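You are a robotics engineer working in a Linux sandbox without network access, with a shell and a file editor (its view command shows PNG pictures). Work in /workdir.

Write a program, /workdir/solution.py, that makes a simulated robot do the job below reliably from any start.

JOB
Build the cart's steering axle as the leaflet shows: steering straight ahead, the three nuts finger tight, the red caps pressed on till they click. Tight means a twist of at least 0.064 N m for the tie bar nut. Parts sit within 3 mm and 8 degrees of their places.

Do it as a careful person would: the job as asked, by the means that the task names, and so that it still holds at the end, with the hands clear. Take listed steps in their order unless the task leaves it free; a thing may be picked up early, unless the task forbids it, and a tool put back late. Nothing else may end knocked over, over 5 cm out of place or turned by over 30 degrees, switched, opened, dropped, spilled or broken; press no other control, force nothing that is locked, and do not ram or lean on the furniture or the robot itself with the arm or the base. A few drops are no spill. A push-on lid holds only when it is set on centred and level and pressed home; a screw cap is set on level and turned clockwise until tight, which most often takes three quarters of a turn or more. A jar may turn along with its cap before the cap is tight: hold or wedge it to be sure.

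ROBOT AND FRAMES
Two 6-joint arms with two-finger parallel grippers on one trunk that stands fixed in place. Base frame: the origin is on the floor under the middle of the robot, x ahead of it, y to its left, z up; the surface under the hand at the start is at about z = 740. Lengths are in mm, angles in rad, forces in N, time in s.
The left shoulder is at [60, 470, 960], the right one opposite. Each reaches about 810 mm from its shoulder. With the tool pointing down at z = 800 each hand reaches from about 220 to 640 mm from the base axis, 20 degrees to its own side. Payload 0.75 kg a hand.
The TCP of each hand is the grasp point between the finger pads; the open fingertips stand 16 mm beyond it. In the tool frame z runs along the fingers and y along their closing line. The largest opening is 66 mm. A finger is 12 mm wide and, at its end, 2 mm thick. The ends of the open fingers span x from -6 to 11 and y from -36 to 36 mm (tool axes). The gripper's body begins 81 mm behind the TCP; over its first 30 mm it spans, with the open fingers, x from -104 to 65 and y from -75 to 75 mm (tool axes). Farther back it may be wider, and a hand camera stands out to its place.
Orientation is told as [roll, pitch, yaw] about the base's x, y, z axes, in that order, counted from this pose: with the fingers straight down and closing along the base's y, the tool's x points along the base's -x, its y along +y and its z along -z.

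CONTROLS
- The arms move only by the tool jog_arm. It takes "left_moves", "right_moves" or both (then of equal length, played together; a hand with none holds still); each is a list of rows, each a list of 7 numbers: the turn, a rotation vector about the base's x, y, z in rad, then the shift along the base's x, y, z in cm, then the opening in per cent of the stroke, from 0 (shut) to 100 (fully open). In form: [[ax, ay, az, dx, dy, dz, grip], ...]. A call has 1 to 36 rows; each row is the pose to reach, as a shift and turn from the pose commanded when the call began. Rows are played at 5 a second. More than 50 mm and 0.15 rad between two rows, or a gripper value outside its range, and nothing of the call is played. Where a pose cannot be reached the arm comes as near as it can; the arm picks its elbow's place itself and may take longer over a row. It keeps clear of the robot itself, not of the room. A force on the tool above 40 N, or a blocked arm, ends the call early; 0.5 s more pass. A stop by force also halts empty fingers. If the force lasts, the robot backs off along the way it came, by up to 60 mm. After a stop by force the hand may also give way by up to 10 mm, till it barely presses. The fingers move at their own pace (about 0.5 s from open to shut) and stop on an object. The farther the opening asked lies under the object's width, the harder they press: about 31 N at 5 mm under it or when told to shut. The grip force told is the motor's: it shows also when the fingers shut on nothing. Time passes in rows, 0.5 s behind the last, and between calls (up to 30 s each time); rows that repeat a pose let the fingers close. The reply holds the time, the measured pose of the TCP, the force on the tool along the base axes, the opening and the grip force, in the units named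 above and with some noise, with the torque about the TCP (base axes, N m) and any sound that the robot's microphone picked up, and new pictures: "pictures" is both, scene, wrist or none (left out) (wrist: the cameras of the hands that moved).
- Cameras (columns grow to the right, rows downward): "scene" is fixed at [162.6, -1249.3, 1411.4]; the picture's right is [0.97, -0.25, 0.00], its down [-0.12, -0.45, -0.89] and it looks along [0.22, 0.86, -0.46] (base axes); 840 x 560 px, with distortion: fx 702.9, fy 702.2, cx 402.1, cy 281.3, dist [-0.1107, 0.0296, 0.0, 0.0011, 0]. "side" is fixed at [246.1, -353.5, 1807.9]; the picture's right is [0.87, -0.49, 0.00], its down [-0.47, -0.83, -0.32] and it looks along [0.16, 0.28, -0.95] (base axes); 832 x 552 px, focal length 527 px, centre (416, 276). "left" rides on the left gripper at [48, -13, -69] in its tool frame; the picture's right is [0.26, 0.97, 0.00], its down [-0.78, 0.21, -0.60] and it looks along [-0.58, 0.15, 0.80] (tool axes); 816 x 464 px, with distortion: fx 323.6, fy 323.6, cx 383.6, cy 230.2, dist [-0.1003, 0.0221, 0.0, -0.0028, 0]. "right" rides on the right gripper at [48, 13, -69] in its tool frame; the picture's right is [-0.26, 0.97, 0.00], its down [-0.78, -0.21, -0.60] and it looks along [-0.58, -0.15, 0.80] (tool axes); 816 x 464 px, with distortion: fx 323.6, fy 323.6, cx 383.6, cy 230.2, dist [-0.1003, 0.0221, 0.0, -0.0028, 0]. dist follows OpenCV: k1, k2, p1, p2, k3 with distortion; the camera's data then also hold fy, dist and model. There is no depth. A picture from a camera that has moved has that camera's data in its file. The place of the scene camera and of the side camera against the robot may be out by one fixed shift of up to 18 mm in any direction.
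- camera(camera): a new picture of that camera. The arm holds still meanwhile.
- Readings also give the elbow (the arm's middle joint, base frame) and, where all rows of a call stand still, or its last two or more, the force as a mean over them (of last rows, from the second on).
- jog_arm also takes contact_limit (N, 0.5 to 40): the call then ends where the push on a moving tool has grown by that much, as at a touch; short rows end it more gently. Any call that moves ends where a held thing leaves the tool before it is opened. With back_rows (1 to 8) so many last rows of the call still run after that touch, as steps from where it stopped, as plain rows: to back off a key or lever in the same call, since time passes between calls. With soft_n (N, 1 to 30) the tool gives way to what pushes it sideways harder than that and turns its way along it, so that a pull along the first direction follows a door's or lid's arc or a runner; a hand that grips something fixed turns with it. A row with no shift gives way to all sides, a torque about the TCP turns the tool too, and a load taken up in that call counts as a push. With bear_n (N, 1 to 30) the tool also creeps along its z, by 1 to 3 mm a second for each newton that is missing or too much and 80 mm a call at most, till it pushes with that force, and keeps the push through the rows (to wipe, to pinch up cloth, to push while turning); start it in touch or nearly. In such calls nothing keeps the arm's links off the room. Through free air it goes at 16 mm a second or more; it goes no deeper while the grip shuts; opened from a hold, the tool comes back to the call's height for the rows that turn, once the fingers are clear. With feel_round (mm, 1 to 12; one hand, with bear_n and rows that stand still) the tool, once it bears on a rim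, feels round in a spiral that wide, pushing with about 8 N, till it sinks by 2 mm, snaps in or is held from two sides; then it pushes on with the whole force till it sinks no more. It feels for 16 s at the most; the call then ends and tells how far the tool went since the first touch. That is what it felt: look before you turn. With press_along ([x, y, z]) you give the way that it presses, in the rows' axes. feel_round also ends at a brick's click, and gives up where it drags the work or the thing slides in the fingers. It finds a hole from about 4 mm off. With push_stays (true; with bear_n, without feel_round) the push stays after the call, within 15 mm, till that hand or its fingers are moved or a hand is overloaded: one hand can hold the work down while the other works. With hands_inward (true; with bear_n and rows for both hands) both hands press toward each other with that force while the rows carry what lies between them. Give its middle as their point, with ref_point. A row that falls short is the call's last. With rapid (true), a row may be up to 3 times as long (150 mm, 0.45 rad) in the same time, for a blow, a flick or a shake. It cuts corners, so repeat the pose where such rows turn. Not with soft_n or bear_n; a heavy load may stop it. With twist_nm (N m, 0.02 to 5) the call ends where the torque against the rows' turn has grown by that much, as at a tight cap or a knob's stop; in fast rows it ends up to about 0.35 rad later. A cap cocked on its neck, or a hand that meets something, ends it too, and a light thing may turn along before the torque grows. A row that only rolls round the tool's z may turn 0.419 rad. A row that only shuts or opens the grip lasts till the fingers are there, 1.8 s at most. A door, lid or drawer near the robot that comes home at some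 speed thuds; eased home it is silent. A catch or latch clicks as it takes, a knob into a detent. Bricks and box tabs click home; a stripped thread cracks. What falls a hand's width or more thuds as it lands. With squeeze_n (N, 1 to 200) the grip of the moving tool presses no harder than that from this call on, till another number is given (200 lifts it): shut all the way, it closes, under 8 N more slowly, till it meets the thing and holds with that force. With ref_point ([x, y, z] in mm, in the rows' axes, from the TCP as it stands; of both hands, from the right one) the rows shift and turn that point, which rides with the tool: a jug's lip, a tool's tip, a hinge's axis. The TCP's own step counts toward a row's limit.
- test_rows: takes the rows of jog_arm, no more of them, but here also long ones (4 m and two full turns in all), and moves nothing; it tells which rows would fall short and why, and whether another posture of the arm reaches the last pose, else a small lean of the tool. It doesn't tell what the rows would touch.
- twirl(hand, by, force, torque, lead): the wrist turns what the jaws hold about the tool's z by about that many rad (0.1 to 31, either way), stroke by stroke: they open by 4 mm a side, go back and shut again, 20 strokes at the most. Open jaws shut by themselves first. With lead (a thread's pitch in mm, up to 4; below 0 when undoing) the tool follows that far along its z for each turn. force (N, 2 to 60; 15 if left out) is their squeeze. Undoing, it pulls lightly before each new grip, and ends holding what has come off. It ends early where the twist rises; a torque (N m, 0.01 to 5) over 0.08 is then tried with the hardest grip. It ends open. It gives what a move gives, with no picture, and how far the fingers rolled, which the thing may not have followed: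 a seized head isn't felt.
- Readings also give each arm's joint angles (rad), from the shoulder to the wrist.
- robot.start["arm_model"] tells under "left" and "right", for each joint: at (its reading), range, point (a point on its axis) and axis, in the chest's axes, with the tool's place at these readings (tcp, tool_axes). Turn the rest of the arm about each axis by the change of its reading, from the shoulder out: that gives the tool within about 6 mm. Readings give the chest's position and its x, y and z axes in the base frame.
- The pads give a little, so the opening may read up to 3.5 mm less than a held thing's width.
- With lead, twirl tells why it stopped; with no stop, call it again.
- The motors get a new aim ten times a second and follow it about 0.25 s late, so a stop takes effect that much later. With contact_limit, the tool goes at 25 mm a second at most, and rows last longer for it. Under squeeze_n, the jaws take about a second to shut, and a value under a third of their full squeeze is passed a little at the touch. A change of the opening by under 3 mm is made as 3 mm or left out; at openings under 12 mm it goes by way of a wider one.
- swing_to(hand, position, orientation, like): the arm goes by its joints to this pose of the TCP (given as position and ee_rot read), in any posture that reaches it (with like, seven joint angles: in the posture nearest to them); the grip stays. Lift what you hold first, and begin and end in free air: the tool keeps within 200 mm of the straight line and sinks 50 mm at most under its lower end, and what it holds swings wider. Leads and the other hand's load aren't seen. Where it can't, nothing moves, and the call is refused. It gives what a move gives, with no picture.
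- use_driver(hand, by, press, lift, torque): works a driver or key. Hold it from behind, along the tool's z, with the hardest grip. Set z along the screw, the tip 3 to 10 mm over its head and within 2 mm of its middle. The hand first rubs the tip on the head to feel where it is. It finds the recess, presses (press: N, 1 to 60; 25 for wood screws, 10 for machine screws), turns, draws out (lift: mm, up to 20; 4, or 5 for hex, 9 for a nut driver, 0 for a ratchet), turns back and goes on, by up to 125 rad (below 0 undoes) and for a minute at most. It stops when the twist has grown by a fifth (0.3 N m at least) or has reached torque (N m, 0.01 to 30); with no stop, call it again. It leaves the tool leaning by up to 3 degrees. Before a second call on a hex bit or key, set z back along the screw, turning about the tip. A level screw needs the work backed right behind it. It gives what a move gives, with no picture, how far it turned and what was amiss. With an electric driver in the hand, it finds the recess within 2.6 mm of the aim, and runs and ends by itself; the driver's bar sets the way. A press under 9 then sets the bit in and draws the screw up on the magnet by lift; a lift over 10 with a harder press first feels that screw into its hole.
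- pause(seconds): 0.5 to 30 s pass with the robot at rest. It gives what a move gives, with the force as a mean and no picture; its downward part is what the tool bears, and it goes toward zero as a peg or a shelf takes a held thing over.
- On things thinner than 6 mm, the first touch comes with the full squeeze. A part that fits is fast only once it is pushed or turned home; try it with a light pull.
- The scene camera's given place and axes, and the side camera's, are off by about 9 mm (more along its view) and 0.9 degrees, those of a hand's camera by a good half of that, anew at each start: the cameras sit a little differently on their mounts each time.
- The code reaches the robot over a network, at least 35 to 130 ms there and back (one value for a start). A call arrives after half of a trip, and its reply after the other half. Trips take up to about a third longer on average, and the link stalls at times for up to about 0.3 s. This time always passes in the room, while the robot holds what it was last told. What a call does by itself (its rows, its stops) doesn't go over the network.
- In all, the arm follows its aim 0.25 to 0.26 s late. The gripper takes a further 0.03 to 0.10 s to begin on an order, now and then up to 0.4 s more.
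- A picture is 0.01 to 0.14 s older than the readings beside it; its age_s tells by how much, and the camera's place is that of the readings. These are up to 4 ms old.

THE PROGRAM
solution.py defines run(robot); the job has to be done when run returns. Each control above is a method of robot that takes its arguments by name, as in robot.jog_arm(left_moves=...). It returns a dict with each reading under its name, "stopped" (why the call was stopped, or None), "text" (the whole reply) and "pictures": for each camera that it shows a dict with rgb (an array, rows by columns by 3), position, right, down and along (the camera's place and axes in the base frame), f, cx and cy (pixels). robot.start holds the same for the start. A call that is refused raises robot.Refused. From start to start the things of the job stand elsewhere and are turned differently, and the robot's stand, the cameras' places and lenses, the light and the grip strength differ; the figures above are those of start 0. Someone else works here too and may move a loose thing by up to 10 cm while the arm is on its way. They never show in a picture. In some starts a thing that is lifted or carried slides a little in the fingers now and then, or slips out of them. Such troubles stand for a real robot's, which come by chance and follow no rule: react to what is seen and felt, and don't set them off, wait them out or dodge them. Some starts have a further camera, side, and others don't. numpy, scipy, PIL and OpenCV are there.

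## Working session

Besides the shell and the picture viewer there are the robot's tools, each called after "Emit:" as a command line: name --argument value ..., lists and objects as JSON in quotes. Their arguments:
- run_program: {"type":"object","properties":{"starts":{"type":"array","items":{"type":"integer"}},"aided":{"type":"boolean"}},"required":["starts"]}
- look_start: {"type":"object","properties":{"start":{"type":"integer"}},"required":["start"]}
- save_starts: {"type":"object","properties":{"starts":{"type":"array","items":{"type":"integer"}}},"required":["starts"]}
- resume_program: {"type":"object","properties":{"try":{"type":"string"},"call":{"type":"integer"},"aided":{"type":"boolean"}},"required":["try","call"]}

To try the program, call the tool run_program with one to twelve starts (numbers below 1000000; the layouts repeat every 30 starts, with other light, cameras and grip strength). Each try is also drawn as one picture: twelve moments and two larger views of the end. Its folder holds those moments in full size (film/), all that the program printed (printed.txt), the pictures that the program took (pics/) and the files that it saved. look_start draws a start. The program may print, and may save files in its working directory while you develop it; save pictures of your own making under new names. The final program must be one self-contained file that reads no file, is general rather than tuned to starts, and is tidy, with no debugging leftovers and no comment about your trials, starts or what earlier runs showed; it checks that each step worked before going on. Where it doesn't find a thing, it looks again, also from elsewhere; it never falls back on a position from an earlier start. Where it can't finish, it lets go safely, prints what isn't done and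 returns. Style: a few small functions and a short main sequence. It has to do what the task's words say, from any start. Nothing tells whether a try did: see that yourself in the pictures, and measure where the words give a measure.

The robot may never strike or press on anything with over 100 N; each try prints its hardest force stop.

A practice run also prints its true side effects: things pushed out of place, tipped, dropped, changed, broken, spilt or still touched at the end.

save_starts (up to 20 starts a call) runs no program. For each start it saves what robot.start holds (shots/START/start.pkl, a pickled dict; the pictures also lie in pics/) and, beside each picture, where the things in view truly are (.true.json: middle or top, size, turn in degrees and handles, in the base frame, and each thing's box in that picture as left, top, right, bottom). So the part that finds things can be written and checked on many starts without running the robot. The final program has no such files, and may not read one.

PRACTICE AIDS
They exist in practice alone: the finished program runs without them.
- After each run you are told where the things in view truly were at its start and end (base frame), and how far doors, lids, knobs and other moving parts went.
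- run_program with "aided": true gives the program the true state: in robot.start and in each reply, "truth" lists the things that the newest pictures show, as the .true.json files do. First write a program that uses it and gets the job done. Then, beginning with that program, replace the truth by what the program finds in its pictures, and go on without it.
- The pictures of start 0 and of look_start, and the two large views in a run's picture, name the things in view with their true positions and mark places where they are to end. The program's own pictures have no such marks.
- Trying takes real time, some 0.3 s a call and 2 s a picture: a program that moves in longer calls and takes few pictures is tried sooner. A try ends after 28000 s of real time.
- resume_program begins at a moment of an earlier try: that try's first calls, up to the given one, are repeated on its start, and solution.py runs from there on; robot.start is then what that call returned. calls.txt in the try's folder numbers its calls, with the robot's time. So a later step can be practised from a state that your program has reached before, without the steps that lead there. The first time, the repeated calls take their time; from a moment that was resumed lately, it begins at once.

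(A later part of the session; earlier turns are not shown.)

```bash
cd /workdir; cat src/a_geometry.py src/b_models.py
```

```text
"""Builds the cart's steering axle as its leaflet shows, with two arms and their hand cameras.

All places are in the jig's frame: the origin lies on the board under the middle kingpin, x points
away from the robot, y to its left and z up. Lengths are in mm and angles in rad.
"""
import functools
import itertools

import cv2
import numpy as np
from scipy import ndimage
from scipy.spatial import ConvexHull
from scipy.spatial.transform import Rotation

X, Y, Z = np.eye(3)
DOWN = np.diag([-1.0, 1.0, -1.0])
norm = np.linalg.norm


# ---------------------------------------------------------------- poses and solids

def unit(v):
    return v / np.maximum(norm(v, axis=-1, keepdims=True), 1e-12)


def turn(vector):
    vector = np.asarray(vector, float)
    return cv2.Rodrigues(vector)[0] if vector.ndim == 1 else Rotation.from_rotvec(vector).as_matrix()


def turn_of(rotation):
    return Rotation.from_matrix(rotation[:3, :3]).as_rotvec()


def pose(place=(0, 0, 0), rotation=np.eye(3)):
    T = np.zeros(np.broadcast_shapes(np.shape(place)[:-1], rotation.shape[:-2]) + (4, 4))
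    T[..., :3, :3], T[..., :3, 3], T[..., 3, 3] = rotation, place, 1
    return T


def nudge(six):
    """The pose made of a shift and a rotation vector."""
    return pose(six[:3], turn(six[3:]))


def inverse(T):
    return pose(-T[:3, :3].T @ T[:3, 3], T[:3, :3].T)


def carry(T, points):
    return np.asarray(points, float) @ np.swapaxes(T[..., :3, :3], -1, -2) + (T[:3, 3] if T.ndim == 2 else T[..., None, :3, 3])


def shifted(T, by):
    return pose(T[..., :3, 3] + by, T[..., :3, :3])


def wrap(angle):
    return (angle + np.pi) % (2 * np.pi) - np.pi


def yaw_of(T):
    return np.arctan2(T[1, 0] - T[0, 1], T[0, 0] + T[1, 1])


def angle_between(a, b):
    return np.arccos(np.clip(unit(a) @ unit(b), -1, 1))


def righting(axis):
    """The smallest rotation that takes this axis to the vertical."""
    return turn(unit(np.cross(axis, Z) + 1e-9 * X) * angle_between(axis, Z))


class Solid:
    """A convex solid of one colour, with sample points along its edges."""

    def __init__(self, colour, corners, step=2.5):
        hull = ConvexHull(corners)
        self.colour, self.corners = colour, hull.points[hull.vertices]
        self.planes = np.unique(hull.equations.round(5), axis=0)
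        self.middle = (self.corners.min(0) + self.corners.max(0)) / 2
        self.radius = norm(self.corners - self.middle, axis=1).max()
        rows = []
        for face, corner in itertools.product(range(len(hull.simplices)), range(3)):
            other = hull.neighbors[face, corner]
            first, second = hull.equations[face, :3], hull.equations[other, :3]
            if other > face and first @ second < 0.9999:
                a, b = hull.points[np.delete(hull.simplices[face], corner)]
                count = max(1, round(norm(b - a) / step))
                rows += [[a + (b - a) * (i + 0.5) / count, unit(b - a), first, second] for i in range(count)]
        self.samples = np.array(rows).transpose(1, 0, 2)

    def surface(self, cell):
        """Patches of the faces, about a cell wide: their middles, and their normals times their areas."""
        hull, random = ConvexHull(self.corners), np.random.default_rng(0)
        a, b, c = hull.points[hull.simplices].transpose(1, 0, 2)
        areas = norm(np.cross(b - a, c - a), axis=1) / 2
        faces = random.choice(len(areas), 20000, p=areas / areas.sum())
        points = (hull.points[hull.simplices[faces]] * random.dirichlet(np.ones(3), len(faces))[..., None]).sum(1)
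        normals = hull.equations[faces, :3]
        keys = np.c_[np.floor((points - self.middle) / cell), (1.3 * normals).round()]
        groups = np.unique(keys, axis=0, return_inverse=True)[1].ravel()
        sums = np.array([np.bincount(groups, column) for column in np.c_[points, normals, np.ones(len(faces))].T]).T
        sums = sums[sums[:, 6] > 0.15 * np.median(sums[:, 6])]
        return sums[:, :3] / sums[:, 6:], sums[:, 3:6] * areas.sum() / len(faces)

    def outline(self, eye):
        """Points and tangents of the silhouette as seen from the eye."""
        points, tangents, first, second = self.samples
        a, b = ((eye - points) * first).sum(1), ((eye - points) * second).sum(1)
        edge = a * b < 0
        sign = np.sign((np.cross(points - eye, tangents) * (first + second)).sum(1))
        return points[edge], (tangents * sign[:, None])[edge]

    def depth(self, eye, rays):
        """How far each ray goes till it meets the solid."""
        far = np.full(len(rays), np.inf)
        to = self.middle - eye
        along = rays @ to
        near = np.flatnonzero((to @ to - along ** 2 < self.radius ** 2) & (along > -self.radius))
        if len(near):
            slope = rays[near] @ self.planes[:, :3].T + 1e-12
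            t = -(self.planes[:, :3] @ eye + self.planes[:, 3]) / slope
            enter, leave = np.where(slope < 0, t, 0).max(1), np.where(slope > 0, t, np.inf).min(1)
            far[near] = np.where(enter < leave, enter, np.inf)
        return far


def thinned(points, cell):
    return points[np.unique((points / cell).round(), axis=0, return_index=True)[1]]


def circle(x, y, radius, sides=32):
    angles = np.arange(sides) * 2 * np.pi / sides
    return np.c_[x + radius * np.cos(angles), y + radius * np.sin(angles)]


def rounded(x0, x1, y0, y1, radius):
    return np.vstack([circle(x, y, radius, 16) for x in (x0 + radius, x1 - radius) for y in (y0 + radius, y1 - radius)])


def plate(colour, z0, z1, *outlines, step=2.5):
    points = np.vstack(outlines)
    return Solid(colour, np.vstack([np.c_[points, np.full(len(points), z)] for z in (z0, z1)]), step)


def box(colour, x0, x1, y0, y1, z0, z1, step=2.5):
    return plate(colour, z0, z1, list(itertools.product((x0, x1), (y0, y1))), step=step)


def lathe(colour, profile, x=0, y=0, place=np.eye(4), sides=32):
    """A turned solid from its (radius, height) profile."""
    rings = [np.c_[circle(x, y, radius, sides), np.full(sides, z)] for radius, z in profile]
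    return Solid(colour, carry(place, np.vstack(rings)), 1.5)


def cast(eye, rays, scene):
    """For each ray the distance to the first solid of the scene, and that solid's colour."""
    far, colour = np.full(len(rays), np.inf), np.full(len(rays), '', 'U8')
    for solids, T in scene:
        own_eye, own_rays = (eye - T[:3, 3]) @ T[:3, :3], rays @ T[:3, :3]
        for solid in solids:
            depth = solid.depth(own_eye, own_rays)
            colour[depth < far] = solid.colour
            far = np.minimum(far, depth)
    return far, colour

# ---------------------------------------------------------------- what things look like

WOODS = {'board', 'table', 'block'}
WOOD_COLOURS = {'board': np.array([200.0, 168.0, 108.0]), 'table': np.array([165.0, 122.0, 72.0])}

# For finding edges: signals of the linear channels that fall at a thing's outline, and the backgrounds where they do.
SIGNALS = {
    'black': (lambda r, g, b: -25 * r ** 0.55, WOODS | {'stand'}),
    'board': (lambda r, g, b: 35 * g ** 0.62, {'table'}),
    'block': (lambda r, g, b: -18 * g ** 0.62, {'board'}),
    'white': (lambda r, g, b: 45 * (b + 0.02) / (r + 0.04), WOODS | {'mirror', 'rim', 'stand'}),
    'red': (lambda r, g, b: 30 * (0.8 * r - 1.3 * g), WOODS | {'black', 'mirror', 'white', 'hand'}),
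    'orange': (lambda r, g, b: 30 * (0.8 * r - 1.2 * g), WOODS | {'black', 'mirror', 'hand'}),
    'blue': (lambda r, g, b: 30 * (b - 0.7 * r), WOODS | {'black', 'brass', 'mirror', 'hand'}),
    'brass': (lambda r, g, b: -60 * (b + 0.01) / (g + 0.02), WOODS | {'black', 'blue', 'white', 'hand'}),
}

# For finding things: margins that are over 0 on a colour, and over 1 where it is plain.
TESTS = {
    'black': lambda r, g, b: np.minimum((62 - r) / 15, (1.6 * r + 20 - b) / 6),
    'white': lambda r, g, b: np.minimum((b - 0.655 * r) / (0.05 * r + 1), np.minimum(r - 62, 1.15 * r - b) / 12),
    'rim': lambda r, g, b: TESTS['white'](r, g, b),
    'red': lambda r, g, b: np.minimum((0.68 * r - 14 - g) / 6, (0.18 * r + 1 - g + b) / (0.04 * r + 1)),
    'orange': lambda r, g, b: np.minimum((0.6 * r - 6 - g) / 8, (g - b - 0.2 * r) / (0.04 * r + 1)),
    'blue': lambda r, g, b: np.minimum(b - 1.1 * r - 12, b - g - 10) / 6,
    'brass': lambda r, g, b: np.minimum((0.5 * g - 2 - b) / (0.05 * g + 1), (g - 0.56 * r) / 4),
    'wood': lambda r, g, b: np.minimum((0.655 * r - b) / (0.05 * r + 1), (r - 45) / 15),
}

LOOKALIKES = {'white': ['rim'], 'rim': ['white'], 'brass': ['rim', 'white', 'black', 'block', 'stand'], 'orange': ['block', 'stand']}

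TABLE_TOP, BEAM_TOP, PIN_TOP = -12.0, 24.7, 74.7
BOARD_X, BOARD_Y = (-134.4, 184.0), (-419.0, 419.0)
PINS, LEVER, PLATE, STUD_TOP, HUB_TOP = (-140.0, 0.0, 140.0), 80.0, 4.0, 30.3, 32.0
PEGS, BAR_REST = [(-43.4, y, 9.0) for y in (-232, -284, -336)], (153.0, 0.0, 14.0)


def both(function):
    return [solid for side in (-1, 1) for solid in function(side)]


def beam():
    section = rounded(-12.5, 12.5, 0, BEAM_TOP, 2)
    tube = Solid('black', [(x, y, z) for x, z in section for y in (-165, 165)])
    tabs = [plate('black', 0, 2.3, rounded(-45, 45, y - 14, y + 14, 4)) for y in (-85, 85)]
    pins = [lathe('mirror', [(6, BEAM_TOP), (6, PIN_TOP - 1.5), (4.6, PIN_TOP - 0.3)], 0, y) for y in PINS]
    return [tube] + tabs + pins + [lathe('white', [(4.8, PIN_TOP - 0.3), (4.8, PIN_TOP)], 0, y) for y in PINS]


def blocks(side):
    return [box('block', -23, 23, side * 165.5, side * 175.5, 0, 17.4),
            *both(lambda end: [box('block', end * 13, end * 23, side * 110.5, side * 165.5, 0, 17.4)]),
            box('stand', 132, 173, side * 94, side * 106, 0, 14), box('stand', 44, 65, side * 315, side * 326, 0, 11)]


def finger(side):
    """A finger in the tool's frame at no opening: its tip exactly, the rest generously."""
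    def frustum(colour, *faces):
        return Solid(colour, [(x, side * y, z) for xs, ys, z in faces for x in xs for y in ys], 1.0)
    bulge = [(x, side * y, z) for x, z in circle(8, -42, 19, 12) for y in (5, 30)]
    return [frustum('black', ((-1.6, 8.4), (0, 1.7), 15.8), ((-15, 15.2), (3.6, 19), -22)),
            frustum('hand', ((-14, 16), (3, 19), -17), ((-28, 22), (7, 40), -81)), Solid('hand', bulge, 10)]


JIG = [box('table', -190, 480, -750, 750, -40, TABLE_TOP, 200), box('board', *BOARD_X, *BOARD_Y, TABLE_TOP, 0, 10),
       *beam(), *both(blocks), lathe('block', [(12.7, 0), (12.7, 21)], -95, -125),
       *[lathe('stand', [(6.5, 0), (6.5, 9)], x, y) for x, y, _ in PEGS]]
FINGERS = {side: finger(side) for side in (-1, 1)}
FINGER_SKIN = np.vstack([thinned(solid.samples[0], cell) for solid, cell in zip(FINGERS[1], (4, 10, 12))])
FINGERTIPS = np.array([(-1.6, 0, 15.8), (8.4, 0, 15.8)])
BODY_SKIN = np.mgrid[-104:65:7j, -75:75:7j, -81:-150:2j].reshape(3, -1).T


class Kind:
    """A kind of part. Its frame lies as it is fitted, with the origin at the lower mouth of its bore.

    A grip is the point between the pads, the closing direction, the width and a cost.
    A round part looks the same after one of its so many turns, and an even one also upside down.
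    A handle is a set of grips by which the part is moved without being lifted.
    """

    def __init__(self, name, colour, solids, grips, turns=1, even=False, rests=(0,), marks=None, handle=None):
        self.name, self.colour, self.solids, self.turns, self.even = name, colour, solids, turns, even
        self.grips, self.handle = grips, handle and Kind(name, colour, solids, handle, marks=[None])
        self.rests = [[tilt] for tilt in rests]
        self.slants = [0.4, 0.8, 1.2, 1.9, 2.3, 2.7] if turns > 1 else [0.1, 0.2, 0.35, 0.55]
        corners = np.vstack([solid.corners for solid in solids])
        self.middle, self.height = (corners.min(0) + corners.max(0)) / 2, corners[:, 2].max()
        self.radius = norm(corners - self.middle, axis=1).max()
        self.skin = thinned(np.vstack([solid.samples[0] for solid in solids]), 3.5 if self.radius < 100 else 6)
        self.marks = marks or [self.open_surface(solid) for solid in solids if solid.colour in TESTS]

    def open_surface(self, solid):
        """The patches of one of its solids that no other hides."""
        points, areas = solid.surface(np.clip(self.radius / 4.5 if self.radius < 120 else 8, 2, 0.6 * solid.radius))
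        hidden = [(points @ other.planes[:, :3].T + other.planes[:, 3] < 0.02).all(1) for other in self.solids if other is not solid]
        keep = ~np.any(hidden + [np.zeros(len(points), bool)], 0)
        return solid.colour, (points - 0.9 * unit(areas))[keep], areas[keep] * (3 if solid.colour == 'brass' else 1)


def faced_ring(radius, height):
    """A ring of which only the faces have a colour of their own."""
    return [lathe('rim', [(radius - 0.05, 0.1), (radius - 0.05, height - 0.1)]),
            *[lathe('white', [(radius, z), (radius, z + 0.1)]) for z in (0, height - 0.1)]]


def hub_and_stud():
    return [lathe('black', [(10.7, 0), (10.7, HUB_TOP)]),
            lathe('brass', [(4, PLATE), (4, STUD_TOP - 1.4), (2.6, STUD_TOP)], LEVER)]


def plate_grips(x, width):
    return [((x, 0, 1.5), side * Y, width, 0) for side in (-1, 1)]


def edge_grips(y, width):
    """Grips across the tie bar, which holds even if the closing line slants."""
    return [((0, y, 0.5), turn(Y * slant)[:, 0] * side, width, 4 * abs(slant)) for slant in np.arange(-6, 7) * 0.07 for side in (-1, 1)]


def across(width, *heights):
    return [(Z * height, Y, width, 0.3 * rank) for rank, height in enumerate(heights)]


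def hub_grips(weight):
    """Grips on a hub, the better the more they close along the line to where its weight lies."""
    return [(Z * height, (*closing, 0), 21.6, cost + abs(closing @ (weight[1], -weight[0])) / 10)
            for closing in circle(0, 0, 1, 24) for height, cost in ((17, 0), (25, 0.7))]


def knuckle(name, side):
    outward = pose(Z * 17, turn(-X * side * np.pi / 2))
    solids = [plate('black', 0, PLATE, circle(0, 0, 11), circle(LEVER, 0, 11)), *hub_and_stud(),
              lathe('black', [(9, 5), (9, 16.6)], place=outward), lathe('white', [(5.9, 16.6), (5.9, 66)], place=outward)]
    return Kind(name, 'black', solids, hub_grips((18, 14 * side)), handle=plate_grips(64, 22))


def yoke():
    waist = [(x, side * y) for x, y in ((-40, 16), (-12, 23), (20, 23)) for side in (-1, 1)]
    solids = [plate('black', 0, PLATE, outline) for outline in (rounded(-94, -10, -16, 16, 12.5), [*waist, *rounded(50, 92, -15.3, 15.3, 12)])]
    return Kind('yoke', 'black', solids + hub_and_stud(), hub_grips((4, 0)), handle=plate_grips(-70, 32))


def tie_bar():
    outlines = [rounded(-10.6, 10.6, -20, 151.2, 4), [*circle(0, -141, 10.6), (-10.6, 20), (10.6, 20)],
                [(side * x, end * y) for x, y in ((17.8, 2), (17, 6.5), (10.6, 30)) for side in (-1, 1) for end in (-1, 1)]]
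    grips, ends = edge_grips(0, 34.5) + [(0 * Z, side * X, 34.5, 1) for side in (-1, 1)], edge_grips(-128, 21) + edge_grips(128, 21)
    return Kind('tie bar', 'black', [plate('black', 0, PLATE, outline) for outline in outlines], grips, handle=ends)


def leaflet():
    slope = pose(Z * TABLE_TOP, turn(-Y * 1.08))
    paper = [(x, y, 0) for x in (4, 30, 70) for y in (-200, 200)] + [(4, y, 0) for y in range(-180, 181, 30)]
    around = [(-7, y, TABLE_TOP) for y in range(-200, 201, 40)] + [(x, y, TABLE_TOP) for x in (0, 8) for y in (-212, 212)]
    marks = [('white', carry(slope, paper), np.tile(slope[:3, 2], (len(paper), 1))), ('wood', np.array(around), np.tile(Z, (len(around), 1)))]
    sheet = carry(slope, box('paper', 0, 290, -206, 206, -3, 0, 100).corners)
    return Kind('leaflet', 'white', [Solid('paper', np.vstack([sheet, sheet * (1, 1, 0) + (20, 0, TABLE_TOP)]), 50)], [], marks=marks)


COLLAR = Kind('thrust collar', 'white', faced_ring(12.3, 8), across(24.6, 5, 7), 24, True, (0, np.pi / 2))
WASHER = Kind('washer', 'white', faced_ring(10.1, 2), across(20, 1, 0), 24, True)
SPACER = Kind('spacer', 'blue', [lathe('blue', [(7.8, 0), (7.8, 10)])], across(15.6, 5.5, 7.5), 24, True, (0, np.pi / 2))
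CAP = Kind('red cap', 'red', [lathe('red', [(11, 0), (11, 11.5), (9, 14)])], across(22, 7, 9), 24, rests=(0, np.pi / 2, np.pi))
NUT = Kind('nut', 'brass', [lathe('brass', [(7.4, 0), (7.4, 5.5)], sides=6), lathe('brass', [(6.2, 5), (6.2, 7.5), (5.5, 8)])],
           [((-2.6, 0, 4.3), Y, 13, 0), ((0, 2.6, 4), X, 14.6, 3)], 6, rests=(0, np.pi / 2, np.pi))
DRAWBAR_PIN = Kind('drawbar pin', 'orange', [lathe('mirror', [(4, 0), (4, 30)]), lathe('orange', [(10, 30), (10, 42), (8.5, 44)])],
                   across(20, 36), 24, rests=(0, 1.37, np.pi))
BEAM = Kind('beam', 'black', JIG[1:], [], marks=[None])
YOKE, TIE_BAR, LEAFLET = yoke(), tie_bar(), leaflet()
RIGHT_KNUCKLE, LEFT_KNUCKLE = knuckle('right knuckle', -1), knuckle('left knuckle', 1)
LINKS = (RIGHT_KNUCKLE, YOKE, LEFT_KNUCKLE)
```

```bash
cd /workdir; cat src/c_view.py src/d_arm.py
```

```text
# ---------------------------------------------------------------- pictures

class View:
    """A hand camera's picture, with the camera's pose and the fingers that stand in it."""

    def __init__(self, picture, q, opening, mount):
        self.rgb, self.q, self.opening, self.mount = picture['rgb'], q, opening, mount
        self.camera, self.tool, self.fingers, self.gain = None, None, [], None
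        self.focal = np.array([picture['f'], picture.get('fy', picture['f'])])
        self.centre = np.array([picture['cx'], picture['cy']]) - 0.5
        self.dist = np.array(picture.get('dist', np.zeros(5)), float)
        self.signals, self.smooth = {}, cv2.GaussianBlur(self.rgb, (0, 0), 0.9)

    @property
    def eye(self):
        return self.camera[:3, 3]

    def flat(self, points, camera=None):
        """Undistorted picture coordinates of points."""
        seen = carry(inverse(self.camera if camera is None else camera), points)
        return seen[..., :2] / np.maximum(seen[..., 2:], 1.0)

    def distort(self, flat):
        k1, k2, p1, p2, k3 = self.dist
        x, y = flat[..., 0], flat[..., 1]
        r = np.minimum(x * x + y * y, 3.5)
        gain = 1 + r * (k1 + r * (k2 + r * k3))
        bent = np.stack([x * gain + 2 * p1 * x * y + p2 * (r + 2 * x * x),
                         y * gain + 2 * p2 * x * y + p1 * (r + 2 * y * y)], -1)
        return bent * self.focal + self.centre

    def pixels(self, points):
        return self.distort(self.flat(points))

    def inside(self, pixels, margin=2):
        return ((pixels >= margin) & (pixels <= np.array(self.rgb.shape[1::-1]) - 1 - margin)).all(-1)

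    def aims_near(self, place):
        return angle_between(place - self.eye, self.tool[:3, :3] @ (-0.25, 0, 0.96)) < 0.45

    def rays(self, flat):
        return unit(np.c_[flat, np.ones(len(flat))] @ self.camera[:3, :3].T)

    def signal(self, colour):
        """An image that falls at the outline of things of this colour."""
        if colour not in self.signals:
            linear = cv2.GaussianBlur((self.rgb * self.balance() / 200) ** 1.6, (0, 0), 0.7)
            self.signals[colour] = SIGNALS[colour][0](*linear.transpose(2, 0, 1)).astype('f4')
        return self.signals[colour]

    def colours(self, pixels):
        """The balanced red, green and blue at a grid of pixels."""
        return (self.sample(self.smooth, pixels) * self.balance()).transpose(2, 0, 1)

    def balance(self):
        """The gains that give the wood its usual colour."""
        if self.gain is None:
            flat = np.mgrid[-1.2:1.3:0.06, -0.7:0.7:0.05].reshape(2, -1).T
            flat = flat[self.inside(self.distort(flat))]
            met = cast(self.eye, self.rays(flat), [(JIG[:2], np.eye(4))] + self.fingers)[1]
            wood = 'board' if (met == 'board').sum() > 60 else 'table'
            u, v = self.distort(flat[met == wood]).astype(int).T
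            colours = self.rgb[v, u].astype('f4')
            lit = colours[colours[:, 1] >= np.median(colours[:, 1])] if len(colours) > 30 else [WOOD_COLOURS[wood]]
            self.gain = (WOOD_COLOURS[wood] / np.maximum(np.median(lit, 0), 20)).astype('f4')
        return self.gain

    def edges(self, solids, T, scene, reach):
        """Looks for a body's silhouette within so many pixels of where it is expected.

        Gives the visible silhouette points in the body's frame, their normals and the edges' places
        in undistorted coordinates, and whether an edge was found.
        """
        eye = carry(inverse(T), self.eye)
        outlines = [solid.outline(eye) for solid in solids]
        own, tangents = (np.vstack([outline[i] for outline in outlines]) for i in (0, 1))
        colours = np.repeat([solid.colour for solid in solids], [len(outline[0]) for outline in outlines])
        points, pixel = carry(T, own), 1 / self.focal[0]
        flat = self.flat(points)
        along = unit(self.flat(carry(T, own + 0.1 * tangents)) - flat)
        normals = np.c_[-along[:, 1], along[:, 0]]
        keep = self.inside(self.distort(flat), 4) & np.isin(colours, list(SIGNALS)) & (norm(flat, axis=1) < 1.8)
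        own, points, flat, along, normals, colours = (a[keep] for a in (own, points, flat, along, normals, colours))
        probes = np.vstack([flat + normals * pixel * d for d in (-0.3, 1.0, 3.0)])
        far, met = (a.reshape(3, -1) for a in cast(self.eye, self.rays(probes), scene + self.fingers))
        distance = norm(points - self.eye, axis=1)
        keep = (far[0] > distance - 4) & (met[0] == colours) & (far[1:] > distance - 12).all(0)
        keep &= np.array([{a, b} <= SIGNALS[c][1] for c, a, b in zip(colours, *met[1:])], bool)
        own, flat, along, normals, colours = (a[keep] for a in (own, flat, along, normals, colours))
        steps = np.arange(-reach - 1.5, reach + 1.6, 0.5)
        offset, found = np.zeros(len(own)), np.zeros(len(own), bool)
        for colour in set(colours):
            rows = np.flatnonzero(colours == colour)
            line = flat[rows, None] + normals[rows, None] * steps[:, None] * pixel
            profile = np.mean([self.sample(self.signal(colour), self.distort(line + along[rows, None] * d * pixel))
                               for d in (-1, 0, 1)], 0)
            offset[rows], found[rows] = steepest_fall(profile, steps, reach)
        return own, normals, flat + normals * offset[:, None] * pixel, found

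    @staticmethod
    def sample(image, pixels):
        u, v = pixels.astype('f4').transpose(2, 0, 1)
        return cv2.remap(image, u, v, cv2.INTER_LINEAR, borderMode=cv2.BORDER_REPLICATE)

    def misses(self, edges, T, camera=None):
        """How many pixels the found edges lie from the body's outline at this pose."""
        own, normals, places, found = edges
        return ((self.flat(carry(T, own), camera) - places) * normals).sum(1)[found] * self.focal[0]


def steepest_fall(profiles, steps, reach):
    """Where each profile falls most steeply, with a liking for the middle, and whether that is an edge."""
    fall, at = profiles[:, :-4] - profiles[:, 4:], steps[2:-2]
    rows = np.arange(len(fall))
    peaks = (fall[:, 1:-1] >= fall[:, :-2]) & (fall[:, 1:-1] > fall[:, 2:])
    best = 1 + (fall[:, 1:-1] * peaks / (1 + (at[1:-1] / reach) ** 2)).argmax(1)
    a, b, c = (fall[rows, best + i] for i in (-1, 0, 1))
    fine = np.clip(0.5 * (a - c) / np.minimum(a - 2 * b + c, -1e-6), -1, 1)
    return at[best] + 0.5 * fine, peaks[rows, best - 1] & (b > 1)


def solve(misses, start, mean, spread, scale, rounds=3):
    """Robust least squares on pixel misses, with a Gaussian prior. Gives the values and their covariance."""
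    values, steps = np.array(start, float), np.diag(np.minimum(spread, 1.0) * 0.01)
    base = misses(values)
    slope = np.array([(misses(values + step) - base) / step.sum() for step in steps]).reshape(len(values), -1).T
    for _ in range(rounds):
        miss = base + slope @ (values - start)
        weight = 1 / (1 + (miss / scale) ** 2) ** 2 / max(scale, 1.0) ** 2 / 2
        covariance = np.linalg.inv(slope.T @ (slope * weight[:, None]) + np.diag(spread ** -2.0))
        values = values - covariance @ (slope.T @ (weight * miss) + (values - mean) / spread ** 2)
    return values, covariance

# ---------------------------------------------------------------- the arms

UPPER_ARM, FOREARM, HAND = 305.94, 300.0, 200.0
LOWEST = np.array([-2.9, -1.2, 0.45, -1.9, 0.35, -2.9])
HIGHEST = np.array([2.9, 1.39, 2.7, 1.9, 2.1, 2.9])
FRICTION = np.array([1.5, 12.0, 5.5, 2.0, 2.5, 1.5]) / 1000
SAG = np.array([0, 12.0, 5.0, 0, 5.0, 0]) / 1000
STROKE = 66.0


def forward(q):
    """The tool's pose from the shoulder at one set of joint angles, or at many."""
    waist, lift, bend, twist, pitch, roll = q.T[..., None]
    upper = turn(Z * waist) @ turn(Y * lift)
    forearm = upper @ turn(Y * bend)
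    tool = forearm @ turn(Z * twist) @ turn(Y * pitch) @ turn(Z * roll)
    return pose(upper[..., 2] * UPPER_ARM + forearm[..., 2] * FOREARM + tool[..., 2] * HAND, tool)


def backward(T):
    """The joint angles for one tool pose from the shoulder, or for many."""
    x, y, z = np.moveaxis(T[..., :3, 3] - HAND * T[..., :3, 2], -1, 0)
    waist = np.arctan2(y, x)
    bend = np.arccos(np.clip((x * x + y * y + z * z - UPPER_ARM ** 2 - FOREARM ** 2) / (2 * UPPER_ARM * FOREARM), -1, 0.93))
    lift = np.arctan2(np.hypot(x, y), z) - np.arctan2(FOREARM * np.sin(bend), UPPER_ARM + FOREARM * np.cos(bend))
    forearm = Rotation.from_euler('ZY', np.stack([waist, lift + bend], -1).reshape(-1, 2)).as_matrix()
    M = np.swapaxes(forearm, -1, -2).reshape(T[..., :3, :3].shape) @ T[..., :3, :3]
    return np.stack([waist, lift, bend, np.arctan2(M[..., 1, 2], M[..., 0, 2]), np.arccos(np.clip(M[..., 2, 2], -1, 1)),
                     np.arctan2(M[..., 2, 1], -M[..., 2, 0])], -1)


def gap(T, goal):
    """The shift and the turn from a pose to a goal."""
    return np.r_[goal[:3, 3] - T[:3, 3], turn_of(goal[:3, :3] @ T[:3, :3].T)]


def hand_points(width):
    """Points on the outside of a hand that is this far open, in the tool's frame."""
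    return np.vstack([BODY_SKIN] + [(FINGER_SKIN + Y * width / 2) * (1, side, 1) for side in FINGERS])


class Arm:
    """An arm with its camera. Its errors are the shoulder's place and the offsets of joints, fingers and camera."""

    def __init__(self, robot, hand):
        self.robot, self.hand, self.side = robot, hand, 1 if hand == 'left' else -1
        self.mounted = np.add(robot.start['chest position'], robot.start['arm_model'][hand]['point'][1])
        self.errors = np.r_[self.mounted - (430, 0, 752), np.zeros(15)]
        self.width, self.slack, self.lead, self.parked = STROKE, np.zeros(6), -SAG, False
        self.load, self.held, self.clicked = None, None, False
        self.read(robot.start)
        self.anchor()
        self.mount = self.look().mount

    def read(self, reply):
        self.reply, self.opening = reply, reply[self.hand + '_opening']
        self.clicked |= any(sound in str(reply.get('heard')) for sound in ('snap', 'click'))
        rotation = Rotation.from_euler('xyz', reply[self.hand + '_ee_rot']).as_matrix() @ DOWN
        self.told = pose(reply[self.hand + '_position'], rotation)
        self.q = backward(shifted(self.told, -self.mounted))

    def anchor(self):
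        """Reckons the command from the reading, as it stands in free air."""
        self.command = self.q + self.lead + FRICTION * self.slack

    @property
    def shoulder(self):
        return self.errors[:3]

    @property
    def carried(self):
        return self.tool() @ self.held

    def holds(self, width):
        return width - 4 < self.opening < width + 3

    def tool(self, q=None, errors=None):
        """The tool's true pose."""
        errors = self.errors if errors is None else errors
        return shifted(forward((self.q if q is None else q) + errors[3:9]), errors[:3]) @ pose(errors[9:12])

    def joints(self, T):
        """The readings at which the tool truly has this pose."""
        return backward(pose(-self.shoulder) @ T @ pose(-self.errors[9:12])) - self.errors[3:9]

    def reaches(self, T):
        q = self.joints(T)
        return ((q > LOWEST) & (q < HIGHEST)).all(-1)

    def slope(self, held):
        """How a held frame shifts and turns with each joint."""
        now = self.tool() @ held
        return np.array([gap(now, self.tool(self.q + step) @ held) for step in np.eye(6) * 1e-4]).T * 1e4

    def camera(self, view, errors=None):
        errors = self.errors if errors is None else errors
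        return self.tool(view.q, errors) @ view.mount @ nudge(errors[12:])

    def place_view(self, view):
        view.camera, view.tool = self.camera(view), self.tool(view.q)
        view.fingers = [(FINGERS[side], view.tool @ pose(Y * side * view.opening / 2)) for side in FINGERS]

    def hand_points(self, width=None):
        """Points on the outside of the hand and of what it holds, in the tool's frame."""
        points = hand_points(self.width if width is None else width)
        return points if self.load is None else np.vstack([points, carry(self.held, self.load.kind.skin)])

    def look(self):
        """The picture of the last reply, or else a new one."""
        if self.hand not in self.reply['pictures']:
            self.play([self.command], pictures='wrist')
        picture = self.reply['pictures'][self.hand]
        axes = Rotation.from_matrix(np.array([picture['right'], picture['down'], picture['along']]).T).as_matrix()
        view = View(picture, self.q, self.opening, inverse(self.told) @ pose(picture['position'], axes))
        self.place_view(view)
        return view

    def play(self, commands, **options):
        """Plays joint commands as rows."""
        start = forward(self.command)
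        return self.send([gap(start, forward(command)) for command in commands], commands[-1], **options)

    def roll(self, by, sink=0.0, step=0.4, **options):
        """Rolls the hand round its own axis, along which it sinks meanwhile."""
        start, shares = forward(self.command), np.linspace(0, 1, int(abs(by) / step) + 2)[1:]
        self.slack[5] = np.sign(by)
        return self.send(np.outer(shares, np.outer([sink, by], start[:3, 2])), backward(start @ pose(Z * sink, turn(Z * by))), **options)

    def send(self, steps, command, **options):
        """Plays shifts and turns that end at a joint command. Tells whether nothing stopped them."""
        rows = [[*step[3:], *step[:3] / 10, 100 * self.width / STROKE] for step in steps]
        self.read(self.robot.jog_arm(**{self.hand + '_moves': np.array(rows).tolist()}, **options))
        self.command, self.parked = command, False
        whole = not self.reply['stopped'] and not any('out of reach' in key for key in self.reply)
        if not whole:
            self.anchor()
        return whole

    def follow(self, path, picture=False, touch=False):
        """Moves through joint readings. The commands lead by the friction, and by the sag as it was last seen in free air."""
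        commands, last = [self.command], self.q
        for q in path:
            self.slack, last = np.clip(self.slack + (q - last) / 0.001, -1, 1), q
            command = q + self.lead + FRICTION * self.slack
            poses = forward(np.linspace(commands[-1], command, 7))
            steps = 6 * np.array([gap(a, b) for a, b in zip(poses, poses[1:])])
            count = int(max(norm(steps[:, :3], axis=1).max() / 45, norm(steps[:, 3:], axis=1).max() / 0.135)) + 1
            commands += list(np.linspace(commands[-1], command, count + 1)[1:])
        commands = commands[1:]
        while len(commands) > 22:
            if not self.play(commands[:22]):
                return False
            commands = commands[22:]
        whole = self.play(commands + commands[-1:], **({'pictures': 'wrist'} if picture else {}))
        if not touch:
            self.lead = self.command - self.q - FRICTION * self.slack
        return whole

    def line(self, start, goal, step):
        """Joint readings along a straight line."""
        way = gap(start, goal)
        shares = np.linspace(0, 1, int(max(norm(way[:3]) / step, norm(way[3:]) / 0.1)) + 2)[1:]
        return [self.joints(pose(start[:3, 3] + way[:3] * s, turn(way[3:] * s) @ start[:3, :3])) for s in shares]

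    def slide(self, goal, step=10.0, **options):
        return self.follow(self.line(self.tool(), goal, step), **options)

    def trim(self, goal, held=np.eye(4), tolerance=0.6, tries=3, touch=False):
        """Brings a held frame over its goal by small moves, mostly of the wrist, which has little friction."""
        weights, costs = np.diag([10, 10, 2, 60, 60, 200.0]), np.diag([40, 400, 400, 40, 40, 40.0])
        for _ in range(tries):
            miss = gap(self.tool() @ held, goal)
            if norm(miss[:2]) < tolerance and abs(miss[2]) < 1.5 and abs(miss[5]) < tolerance / 60:
                break
            slope = weights @ self.slope(held)
            step = np.linalg.solve(slope.T @ slope + costs ** 2, slope.T @ weights @ miss)
            self.follow([self.q + 0.85 * step], touch=touch)

    def bear(self, force):
        """Bears straight down on what the hand touches."""
        self.play([self.command] * 12, bear_n=force, press_along=[0, 0, -1])

    def rise(self, height):
        """Goes up into free air after a call that has shifted the command by itself, and takes up the command anew."""
        self.anchor()
        self.slide(shifted(self.tool(), Z * height), touch=True)
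        self.anchor()

    def grip(self, width, **options):
        self.width = float(np.clip(width, 0, STROKE))
        self.play([self.command] * 4, **options)
```

```bash
cd /workdir; cat src/e_calibration.py src/f_finding.py
```

```text
# ---------------------------------------------------------------- finding the jig and the arms' errors

ERROR_SPREAD = np.array([30, 30, 10] + [0.06] + [0.04] * 5 + [0.6] * 3 + [5] * 3 + [0.008] * 3)


def find_beam(view):
    """Where the beam's dark shape lies in a picture: how well it matches, and its pose."""
    cell, half = 3.0, 110
    ground = (np.mgrid[-half:half + 1, -half:half + 1] * cell).reshape(2, -1).T
    points = np.c_[ground, np.full(len(ground), 12.0)]
    pixels = view.pixels(points)
    seen = view.inside(pixels) & np.isinf(cast(view.eye, unit(points - view.eye), view.fingers)[0])
    dark = TESTS['black'](*view.colours(pixels.reshape(2 * half + 1, -1, 2))) > 0
    image, best = ((dark - 0.1) * seen.reshape(dark.shape)).astype('f4'), (0, None)
    for yaw in np.arange(-0.3, 0.31, 0.04):
        ahead, y = ((np.mgrid[-66:67, -70:71] * cell).transpose(1, 2, 0) @ turn(Z * yaw)[:2, :2]).transpose(2, 0, 1)
        x, y = abs(ahead), abs(y)
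        tube, tabs = (x < 13) & (y < 165), (x > 15) & (x < 50) & (abs(y - 85) < 16)
        around = (x < 60) & (y < 195) & ((x > 25) | (y > 180)) & ((x > 54) | (abs(y - 85) > 26))
        bar = (abs(ahead - 152) < 25) & (y < 150)
        shape = (tube + 2.0 * tabs - 0.5 * around + 0.4 * bar).astype('f4')
        scores = cv2.filter2D(image, -1, shape, borderType=cv2.BORDER_CONSTANT) / shape.clip(0).sum()
        if scores.max() > best[0]:
            best = scores.max(), pose((*ground[scores.argmax()], 0), turn(Z * yaw))
    return best


def fit_errors(arm, views, prior, reaches):
    """Fits the arm's errors to the edges of the jig and of its own fingers. Gives the share that fits in each view."""
    for reach in reaches:
        found = []
        for view in views:
            arm.place_view(view)
            scene = [(JIG, np.eye(4))]
            view_reach = reach if view is views[-1] or reach < 4 else 4
            found.append((view.edges(JIG, np.eye(4), scene, view_reach),
                          [view.edges(solids[:1], T, scene, 1.5 * view_reach) for solids, T in view.fingers]))

        def misses(errors):
            parts = []
            for view, (jig, tips) in zip(views, found):
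                camera, tool = arm.camera(view, errors), arm.tool(view.q, errors)
                parts.append(view.misses(jig, np.eye(4), camera))
                parts += [0.4 * view.misses(tip, tool @ pose(Y * side * view.opening / 2), camera) for side, tip in zip(FINGERS, tips)]
            return np.concatenate(parts)
        arm.errors = solve(misses, arm.errors, prior, ERROR_SPREAD, max(reach / 3, 0.6), 5)[0]
    for view in views:
        arm.place_view(view)
    return np.array([(abs(view.misses(jig, np.eye(4))) < 1.2).sum() / max(len(jig[0]), 50) for view, (jig, _) in zip(views, found)])
# ---------------------------------------------------------------- finding the parts

class Part:
    def __init__(self, kind, T):
        self.kind, self.pose, self.seat = kind, T, None

    @property
    def middle(self):
        return carry(self.pose, self.kind.middle)

    @property
    def tilt(self):
        return angle_between(self.pose[:3, 2], Z)


def disc(radius):
    return cv2.getStructuringElement(cv2.MORPH_ELLIPSE, (2 * max(1, round(radius)) + 1,) * 2)


class Relief:
    """The height of a scene over a grid."""
    CELL, CORNER, SHAPE = 1.5, np.array([-260.0, -760.0]), (500, 1014)

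    def __init__(self, scene, base=None):
        self.heights = np.full(self.SHAPE, TABLE_TOP, 'f4') if base is None else base.heights.copy()
        self.grown = {0: self.heights}
        for solids, T in scene:
            for solid in solids:
                cells = self.cells(carry(T, solid.corners))
                region = tuple(slice(low, high + 1) for low, high in zip(cells.min(1), cells.max(1)))
                ground = np.mgrid[region].reshape(2, -1).T * self.CELL + self.CORNER
                eye = np.r_[ground.mean(0), 1e5]
                rays = unit(np.c_[ground, np.zeros(len(ground))] - eye)
                tops = eye[2] + rays[:, 2] * cast(eye, rays, [([solid], T)])[0]
                self.heights[region] = np.maximum(self.heights[region], tops.reshape(self.heights[region].shape))

    def cells(self, points):
        cells = ((points[..., :2] - self.CORNER) / self.CELL).round().astype(int)
        return np.moveaxis(cells.clip(0, np.array(self.SHAPE) - 1), -1, 0)

    def under(self, points, margin=0):
        """The greatest height within a margin of each point."""
        if margin not in self.grown:
            self.grown[margin] = cv2.dilate(self.heights, disc(margin / self.CELL))
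        return self.grown[margin][tuple(self.cells(points))]

    def clearance(self, points, margin=0):
        return (points[..., 2] - self.under(points, margin)).min(-1)


JIG_RELIEF = Relief([(JIG[1:], np.eye(4))])


class Patch:
    """The piece of a picture round a place, as evidence for colours: 1 for, -1 against, 0 if explained or hidden."""
    SIZE = 101

    def __init__(self, view, middle, radius, scene):
        self.eye, self.distance, self.scale = view.eye, norm(middle - view.eye), (self.SIZE - 1) / 2 / radius
        self.axes = righting(view.eye - middle)
        grid = (np.mgrid[:self.SIZE, :self.SIZE].reshape(2, -1).T - self.SIZE // 2) / self.scale
        points = middle + grid @ self.axes[:2]
        far, met = cast(view.eye, unit(points - view.eye), scene + view.fingers)
        self.far, self.met = (a.reshape(self.SIZE, -1) for a in (far, met))
        pixels = view.pixels(points).reshape(self.SIZE, -1, 2)
        self.inside = view.inside(pixels) & (norm(view.flat(points), axis=1) < 1.8).reshape(self.SIZE, -1)
        self.stretch = norm(points - view.eye, axis=1).reshape(self.SIZE, -1) / self.distance
        self.channels, self.images = view.colours(pixels), {}
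        wood = max(WOOD_COLOURS, key=lambda wood: (self.met == wood).sum())
        around = self.channels[:, (self.met == wood) & self.inside & (self.channels[0] > 50)]
        if around.shape[1] > 2000:
            gains = np.median(around[0] / np.maximum(around, 1), 1) * WOOD_COLOURS[wood] / WOOD_COLOURS[wood][0]
            self.channels *= gains.clip(0.85, 1.2)[:, None, None]

    def evidence(self, colour):
        if colour not in self.images:
            image = TESTS[colour](*self.channels).clip(-1, 1)
            alike = np.isin(self.met, [colour, 'paper', 'hand', 'mirror', ''] + LOOKALIKES.get(colour, []))
            image = np.where(cv2.dilate(alike.astype('u1'), disc(1.5 * self.scale)), image.clip(None, 0), image)
            closed = cv2.morphologyEx((image > 0).astype('u1'), cv2.MORPH_CLOSE, disc(self.scale * (6 if colour == 'brass' else 1)))
            image = np.where(ndimage.binary_fill_holes(closed), image.clip(0.7), image)
            self.images[colour] = cv2.GaussianBlur(image.astype('f4'), (0, 0), 0.8)
        return self.images[colour]

    def project(self, points):
        """The cells that points fall on, and whether they can be seen."""
        local = (points - self.eye) @ self.axes.T
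        cells = (local[..., :2] * (self.distance * self.scale / (-local[..., 2:]).clip(1)) + self.SIZE / 2).astype(int)
        within = ((cells >= 0) & (cells < self.SIZE)).all(-1)
        cells = tuple(np.moveaxis(cells.clip(0, self.SIZE - 1), -1, 0))
        return cells, within & self.inside[cells] & (self.far[cells] > self.stretch[cells] * -local[..., 2] - 8)

    def vote(self, colour, points, areas):
        """The evidence over the area that each set of surface patches covers, and that area."""
        cells, seen = self.project(points)
        covered = (areas @ self.axes[2]).clip(0)
        if colour in ('white', 'rim'):
            covered *= (unit(areas)[..., 2] * 2 + (0.7 if colour == 'white' else -0.3)).clip(0, 1)
        return (self.evidence(colour)[cells] * seen * covered).sum(-1), (covered * np.where(seen, 1, 0.3)).sum(-1)


def agreement(kind, poses, patches):
    """For each pose, the area over which the pictures agree with a part's colours less that where they do not, and its area."""
    total = np.zeros((2, len(poses)))
    for colour, points, areas in kind.marks:
        points, areas = carry(poses, points), areas @ np.swapaxes(poses[:, :3, :3], 1, 2)
        total += np.sum([patch.vote(colour, points, areas) for patch in patches], 0)
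    return total


def posed(kind, middles, rotations):
    return pose(middles - rotations @ kind.middle, rotations)


def rested(kind, poses, relief):
    return shifted(poses, -relief.clearance(carry(poses, kind.skin))[..., None] * Z)


def search(kind, guess, spread, tilts, patches, relief):
    """The pose near a guessed middle, at rest with about one of these tilts, that agrees best with the pictures."""
    random, count = np.random.default_rng(0), 500 if kind.turns > 1 else 2500
    first, last = random.uniform(-np.pi, np.pi, (2, count)) * (0.07 if kind is LEAFLET else 1)
    rotations = Rotation.from_euler('ZYZ', np.c_[first, random.choice(tilts, count), last]).as_matrix()
    poses = rested(kind, posed(kind, guess + random.normal(0, spread / 2, (count, 3)), rotations), relief)
    shift, angle, free = spread / 3, 0.35, Z if len(tilts) == 1 else 1
    for _ in range(9):
        overlap, area = agreement(kind, poses, patches)
        afloat = abs(relief.clearance(carry(poses, kind.skin)))
        best = poses[np.argsort(0.025 * afloat.clip(0, 8) * area.mean() - overlap)[:20]]
        shift, angle, children = shift * 0.7, angle * 0.72, best[(random.random(200) ** 2 * 20).astype(int)]
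        middles = carry(children, [kind.middle])[:, 0] + random.normal(0, shift, (200, 3)) * (1, 1, 0.5)
        children = posed(kind, middles, turn(random.normal(0, angle, (200, 3)) * free) @ children[:, :3, :3])
        floating = 0 if len(tilts) == 1 else 80
        poses = np.concatenate([best, children[:floating], rested(kind, children[floating:], relief)])
    return best[0]


def fit_edges(bodies, views, scene, spread, reaches):
    """Fits the values that place some bodies to their edges. Gives the values and the share of the edges that fits."""
    values = np.zeros(len(spread))
    for reach in reaches:
        placed = bodies(values)
        edges = [(view, rank, view.edges(*body, scene + placed, reach)) for view in views for rank, body in enumerate(placed)]

        def misses(values):
            placed = bodies(values)
            return np.concatenate([view.misses(found, placed[rank][1]) for view, rank, found in edges])
        values = solve(misses, values, 0, np.maximum(spread, 1e-4), max(reach / 3, 0.6), 5)[0]
    return values, np.exp(-misses(values) ** 2).sum() / max(sum(len(found[0]) for *_, found in edges), 12)


def refine(kind, T, views, scene, spread, reaches, frame=None):
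    """Fits a part's pose, free by a spread of shifts and turns in a frame. Gives it and the share of its edges that fits."""
    frame = pose(carry(T, kind.middle)) if frame is None else frame
    own = inverse(frame) @ T
    change, share = fit_edges(lambda six: [(kind.solids, frame @ nudge(six) @ own)], views, scene, spread, reaches)
    return frame @ nudge(change) @ own, share


def flipped(kind, T):
    return T @ pose(Z * kind.height, turn(X * np.pi))


def hollowness(T, views):
    """How much darker the middle of a cap's lower face looks than its rim, in the views that show that face."""
    values = []
    for view in views:
        if unit(T[:3, 3] - view.eye) @ T[:3, 2] > 0.25:
            rings = np.array([np.c_[circle(0, 0, radius), np.zeros(32)] for radius in (4.5, 8.6)])
            inner, outer = view.colours(view.pixels(carry(T, rings)))[0]
            values.append(1 - np.percentile(inner, 25) / max(np.median(outer), 1))
    return values


def right_way_round(kind, T, views):
    """Settles which end of a round part is which."""
    other = flipped(kind, T)
    if kind is CAP:
        votes = [value - 0.2 for value in hollowness(T, views)] + [0.2 - value for value in hollowness(other, views)]
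        return T if sum(votes) >= 0 else other
    return other if kind.even and T[2, 2] < 0 else T


def squared(kind, T):
    """The same pose of a round part with its y axis level, or of the tie bar with its ends as they are fitted."""
    if kind is TIE_BAR:
        return T @ pose(rotation=turn(Z * np.pi * (T[0, 0] < 0)))
    return T @ pose(rotation=turn(Z * np.arctan2(T[2, 1], T[2, 0] + 1e-6))) if kind.turns > 6 else T


def propped(kind, T, relief):
    """Whether there is something that a part at this pose could lean on."""
    points = carry(T, kind.skin)
    return relief.under(points, 3).max() - relief.under(points).min() > 2 and kind is not TIE_BAR


def locate(kind, guess, spread, views, scene, relief):
    """A part's pose near a guessed middle, how well it agrees with the pictures (up to 1) and how much of them it explains."""
    patches, found = [Patch(view, guess, kind.radius + 1.5 * spread, scene) for view in views], []
    for tilts in kind.rests + [kind.slants]:
        level = len(tilts) == 1
        T = search(kind, guess, spread, tilts, patches, relief)
        spreads = [3, 3, 0.4, 0, 0, 0.3] if level else [3, 3, 1.5] + [3 / kind.radius] * 3
        T, share = refine(kind, T, views, scene, spreads, (5, 3, 2) if kind.turns > 1 else (12, 6, 3, 2))
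        overlap, area = agreement(kind, T[None], patches)[:, 0]
        if level or propped(kind, T, relief):
            found.append((T, overlap / max(area, 1), max(overlap, 0) * (share + 0.3) * (1.1 if level else 1)))
        if found[0][1] < -0.3:
            break
    T, score, merit = max(found, key=lambda entry: entry[2])
    return squared(kind, right_way_round(kind, T, views)), score, merit


def sightings(colour, height, views, scene):
    """The places, most telling first, where the pictures show a colour that the scene does not explain."""
    heat = np.zeros(np.array(Relief.SHAPE) // 4 + 1)
    flat = np.mgrid[-1.5:1.6:0.008, -0.8:0.8:0.008].transpose(1, 2, 0)
    for view in views:
        pixels = view.distort(flat)
        shown = flat[(TESTS[colour](*view.colours(pixels)) > 0.3) & view.inside(pixels)]
        rays = view.rays(shown)
        far, keep = cast(view.eye, rays, scene + view.fingers)[0], True
        for aside in circle(0, 0, 0.01, 4):
            keep &= np.isin(cast(view.eye, view.rays(shown + aside), scene + view.fingers)[1], ['board', 'table']) & (far < 480)
        points = view.eye + rays[keep] * (far[keep] + height / rays[keep, 2])[:, None]
        own = np.zeros_like(heat)
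        np.add.at(own, tuple(JIG_RELIEF.cells(points) // 4), (far[keep] * 0.008) ** 2)
        heat += np.sqrt(ndimage.gaussian_filter(own, 4 if colour == 'black' else 1.2))
    peaks = np.argwhere((heat == ndimage.maximum_filter(heat, 5)) & (heat > 1))
    places = (peaks[np.argsort(-heat[tuple(peaks.T)])] * 4 + 1.5) * Relief.CELL + Relief.CORNER
    places = places[(places[:, 0] > -186) & (abs(places[:, 1] + 40) < 600)]
    return np.c_[places, JIG_RELIEF.under(places) + height]


def best_views(views, place, scene, count):
    """The nearest views that show a place, from different sides."""
    def shows(view):
        around = place + 10 * np.array([Z, X, -X, Y, -Y])
        far = cast(view.eye, unit(around + 6 * Z - view.eye), scene + view.fingers)[0]
        return view.inside(view.pixels(around), 5).all() and (far > norm(place - view.eye) - 30).sum() >= 4
    left, chosen = [view for view in views if shows(view)], []
    while left and len(chosen) < count:
        chosen.append(min(left, key=lambda view: norm(view.eye - place) + sum(
            300 * max(0, 0.5 - angle_between(view.eye - place, other.eye - place)) for other in chosen)))
        left.remove(chosen[-1])
    return chosen


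class Bench:
    """The jig and the parts that have been found."""
    WANTED = [(TIE_BAR, 1), (YOKE, 1), (LEFT_KNUCKLE, 1), (RIGHT_KNUCKLE, 1), (DRAWBAR_PIN, 1), (CAP, 3), (SPACER, 3),
              (WASHER, 3), (COLLAR, 3), (NUT, 3)]

    def __init__(self, arms):
        self.arms, self.views, self.beam, self.lost = arms, [], Part(BEAM, np.eye(4)), np.zeros(3)
        self.parts = [Part(LEAFLET, pose((205, -80, 0)))]

    def of(self, kind):
        return [part for part in self.parts if part.kind is kind]

    def loose(self, kind):
        return [part for part in self.of(kind) if not part.seat]

    def strike_off(self, part):
        self.parts.remove(part)
        self.lost = part.middle * (1, 1, 0)

    def scene(self, without=None):
        carried = [without] + [arm.load for arm in self.arms]
        return [(JIG, np.eye(4))] + [(part.kind.solids, part.pose) for part in self.parts if part not in carried]

    def relief(self, without=None):
        return Relief(self.scene(without)[1:], JIG_RELIEF)

    def missing(self):
        return [kind for kind, count in self.WANTED if len(self.of(kind)) < count]

    def swing(self, link, angle):
        """Notes a link's angle, and with that the places of what rides on it or is tied to it."""
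        fitted, tied = [part for part in self.parts if part.seat], any(bar.seat for bar in self.of(TIE_BAR))
        for part in fitted:
            if part is link or (tied and link.kind in LINKS and part.kind in LINKS):
                part.pose = pose(part.pose[:3, 3], turn(Z * angle))
        for part in fitted:
            part.pose = pose(part.seat.pose[:3, 3], part.pose[:3, :3])

    def track(self, view, host, sweep=0.15):
        """Measures how a host has swung, if it is a link. Gives the shift by which this view sees the whole axle displaced."""
        if host.kind in LINKS:
            swings = np.arange(-round(sweep / 0.03), round(sweep / 0.03) + 1) * 0.03
            poses = host.pose @ pose(rotation=turn(Z * swings[:, None]))
            others = [(JIG, np.eye(4))] + [(part.kind.solids, part.pose) for part in self.parts if part is not host]
            overlap, area = agreement(host.kind, poses, [Patch(view, host.pose[:3, 3], 100, others)])
            self.swing(host, yaw_of(poses[(overlap + 0.12 * area.mean() * (swings == 0)).argmax()]))
        angle = yaw_of(host.pose)

        def bodies(values):
            self.swing(host, angle + values[3])
            return [(part.kind.solids, shifted(part.pose, values[:3])) for part in [self.beam] + self.parts if part.seat or part is self.beam]
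        scene = [(JIG[:1], np.eye(4))] + [(part.kind.solids, part.pose) for part in self.parts if not part.seat]
        values, share = fit_edges(bodies, [view], scene, [1, 1, 0.5, 0.05], (10, 5, 3, 2) if host.kind in LINKS else (5, 3, 2))
        self.swing(host, angle + values[3])
        say('track', host.kind.name, round(share, 2), values[:3], round(np.degrees(angle + values[3]), 1))  # dev
        event('track', host.kind, shifted(host.pose, values[:3]), [view], self.parts, self.parts.index(host) if host in self.parts else -1)  # dev
        return values[:3]

    def identify(self, kinds, place, spread, views):
        """Adds the part of one of these kinds that the views show at a place, if any."""
        scene, relief = self.scene(), self.relief()
        views = best_views(views, place, scene, 3)
        if len(views) > 1:
            found = [(*locate(kind, place, spread, views, scene, relief), kind) for kind in kinds]
            T, score, _, kind = max(found, key=lambda entry: entry[2])
            if score > 0.3:
                self.parts.append(Part(kind, T))

    def take_stock(self, views, kinds):
        """Looks in these views for the parts that are missing."""
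        for kind, places in ((TIE_BAR, [BAR_REST]), (WASHER, PEGS)):
            for place in places if kind in kinds and kind in self.missing() else []:
                self.identify([kind], place + kind.middle, 6, views)
        for kind in kinds:
            if kind in self.missing():
                height = 30 if kind is DRAWBAR_PIN else 5
                for place in sightings(kind.colour, height, views, self.scene())[:8]:
                    if kind in self.missing():
                        spread = 40 if kind.turns == 1 else 30 if kind is DRAWBAR_PIN else 12
                        self.identify([rival for rival in self.missing() if rival.colour == kind.colour], place, spread, views)

    def find_leaflet(self):
        guess, scene = LEAFLET.middle + (240, -30, 0), self.scene()[:1]
        views = [best_views(self.views, np.array([225.0, y, 10.0]), scene, 2) for y in (-300, -150, 0, 150, 250)]
        patches = [Patch(view, guess * (1, 1, 0) - 70 * X, 400, scene) for view in dict.fromkeys(sum(views, []))]
        self.of(LEAFLET)[0].pose = search(LEAFLET, guess, 130, [0], patches, Relief([]))
```

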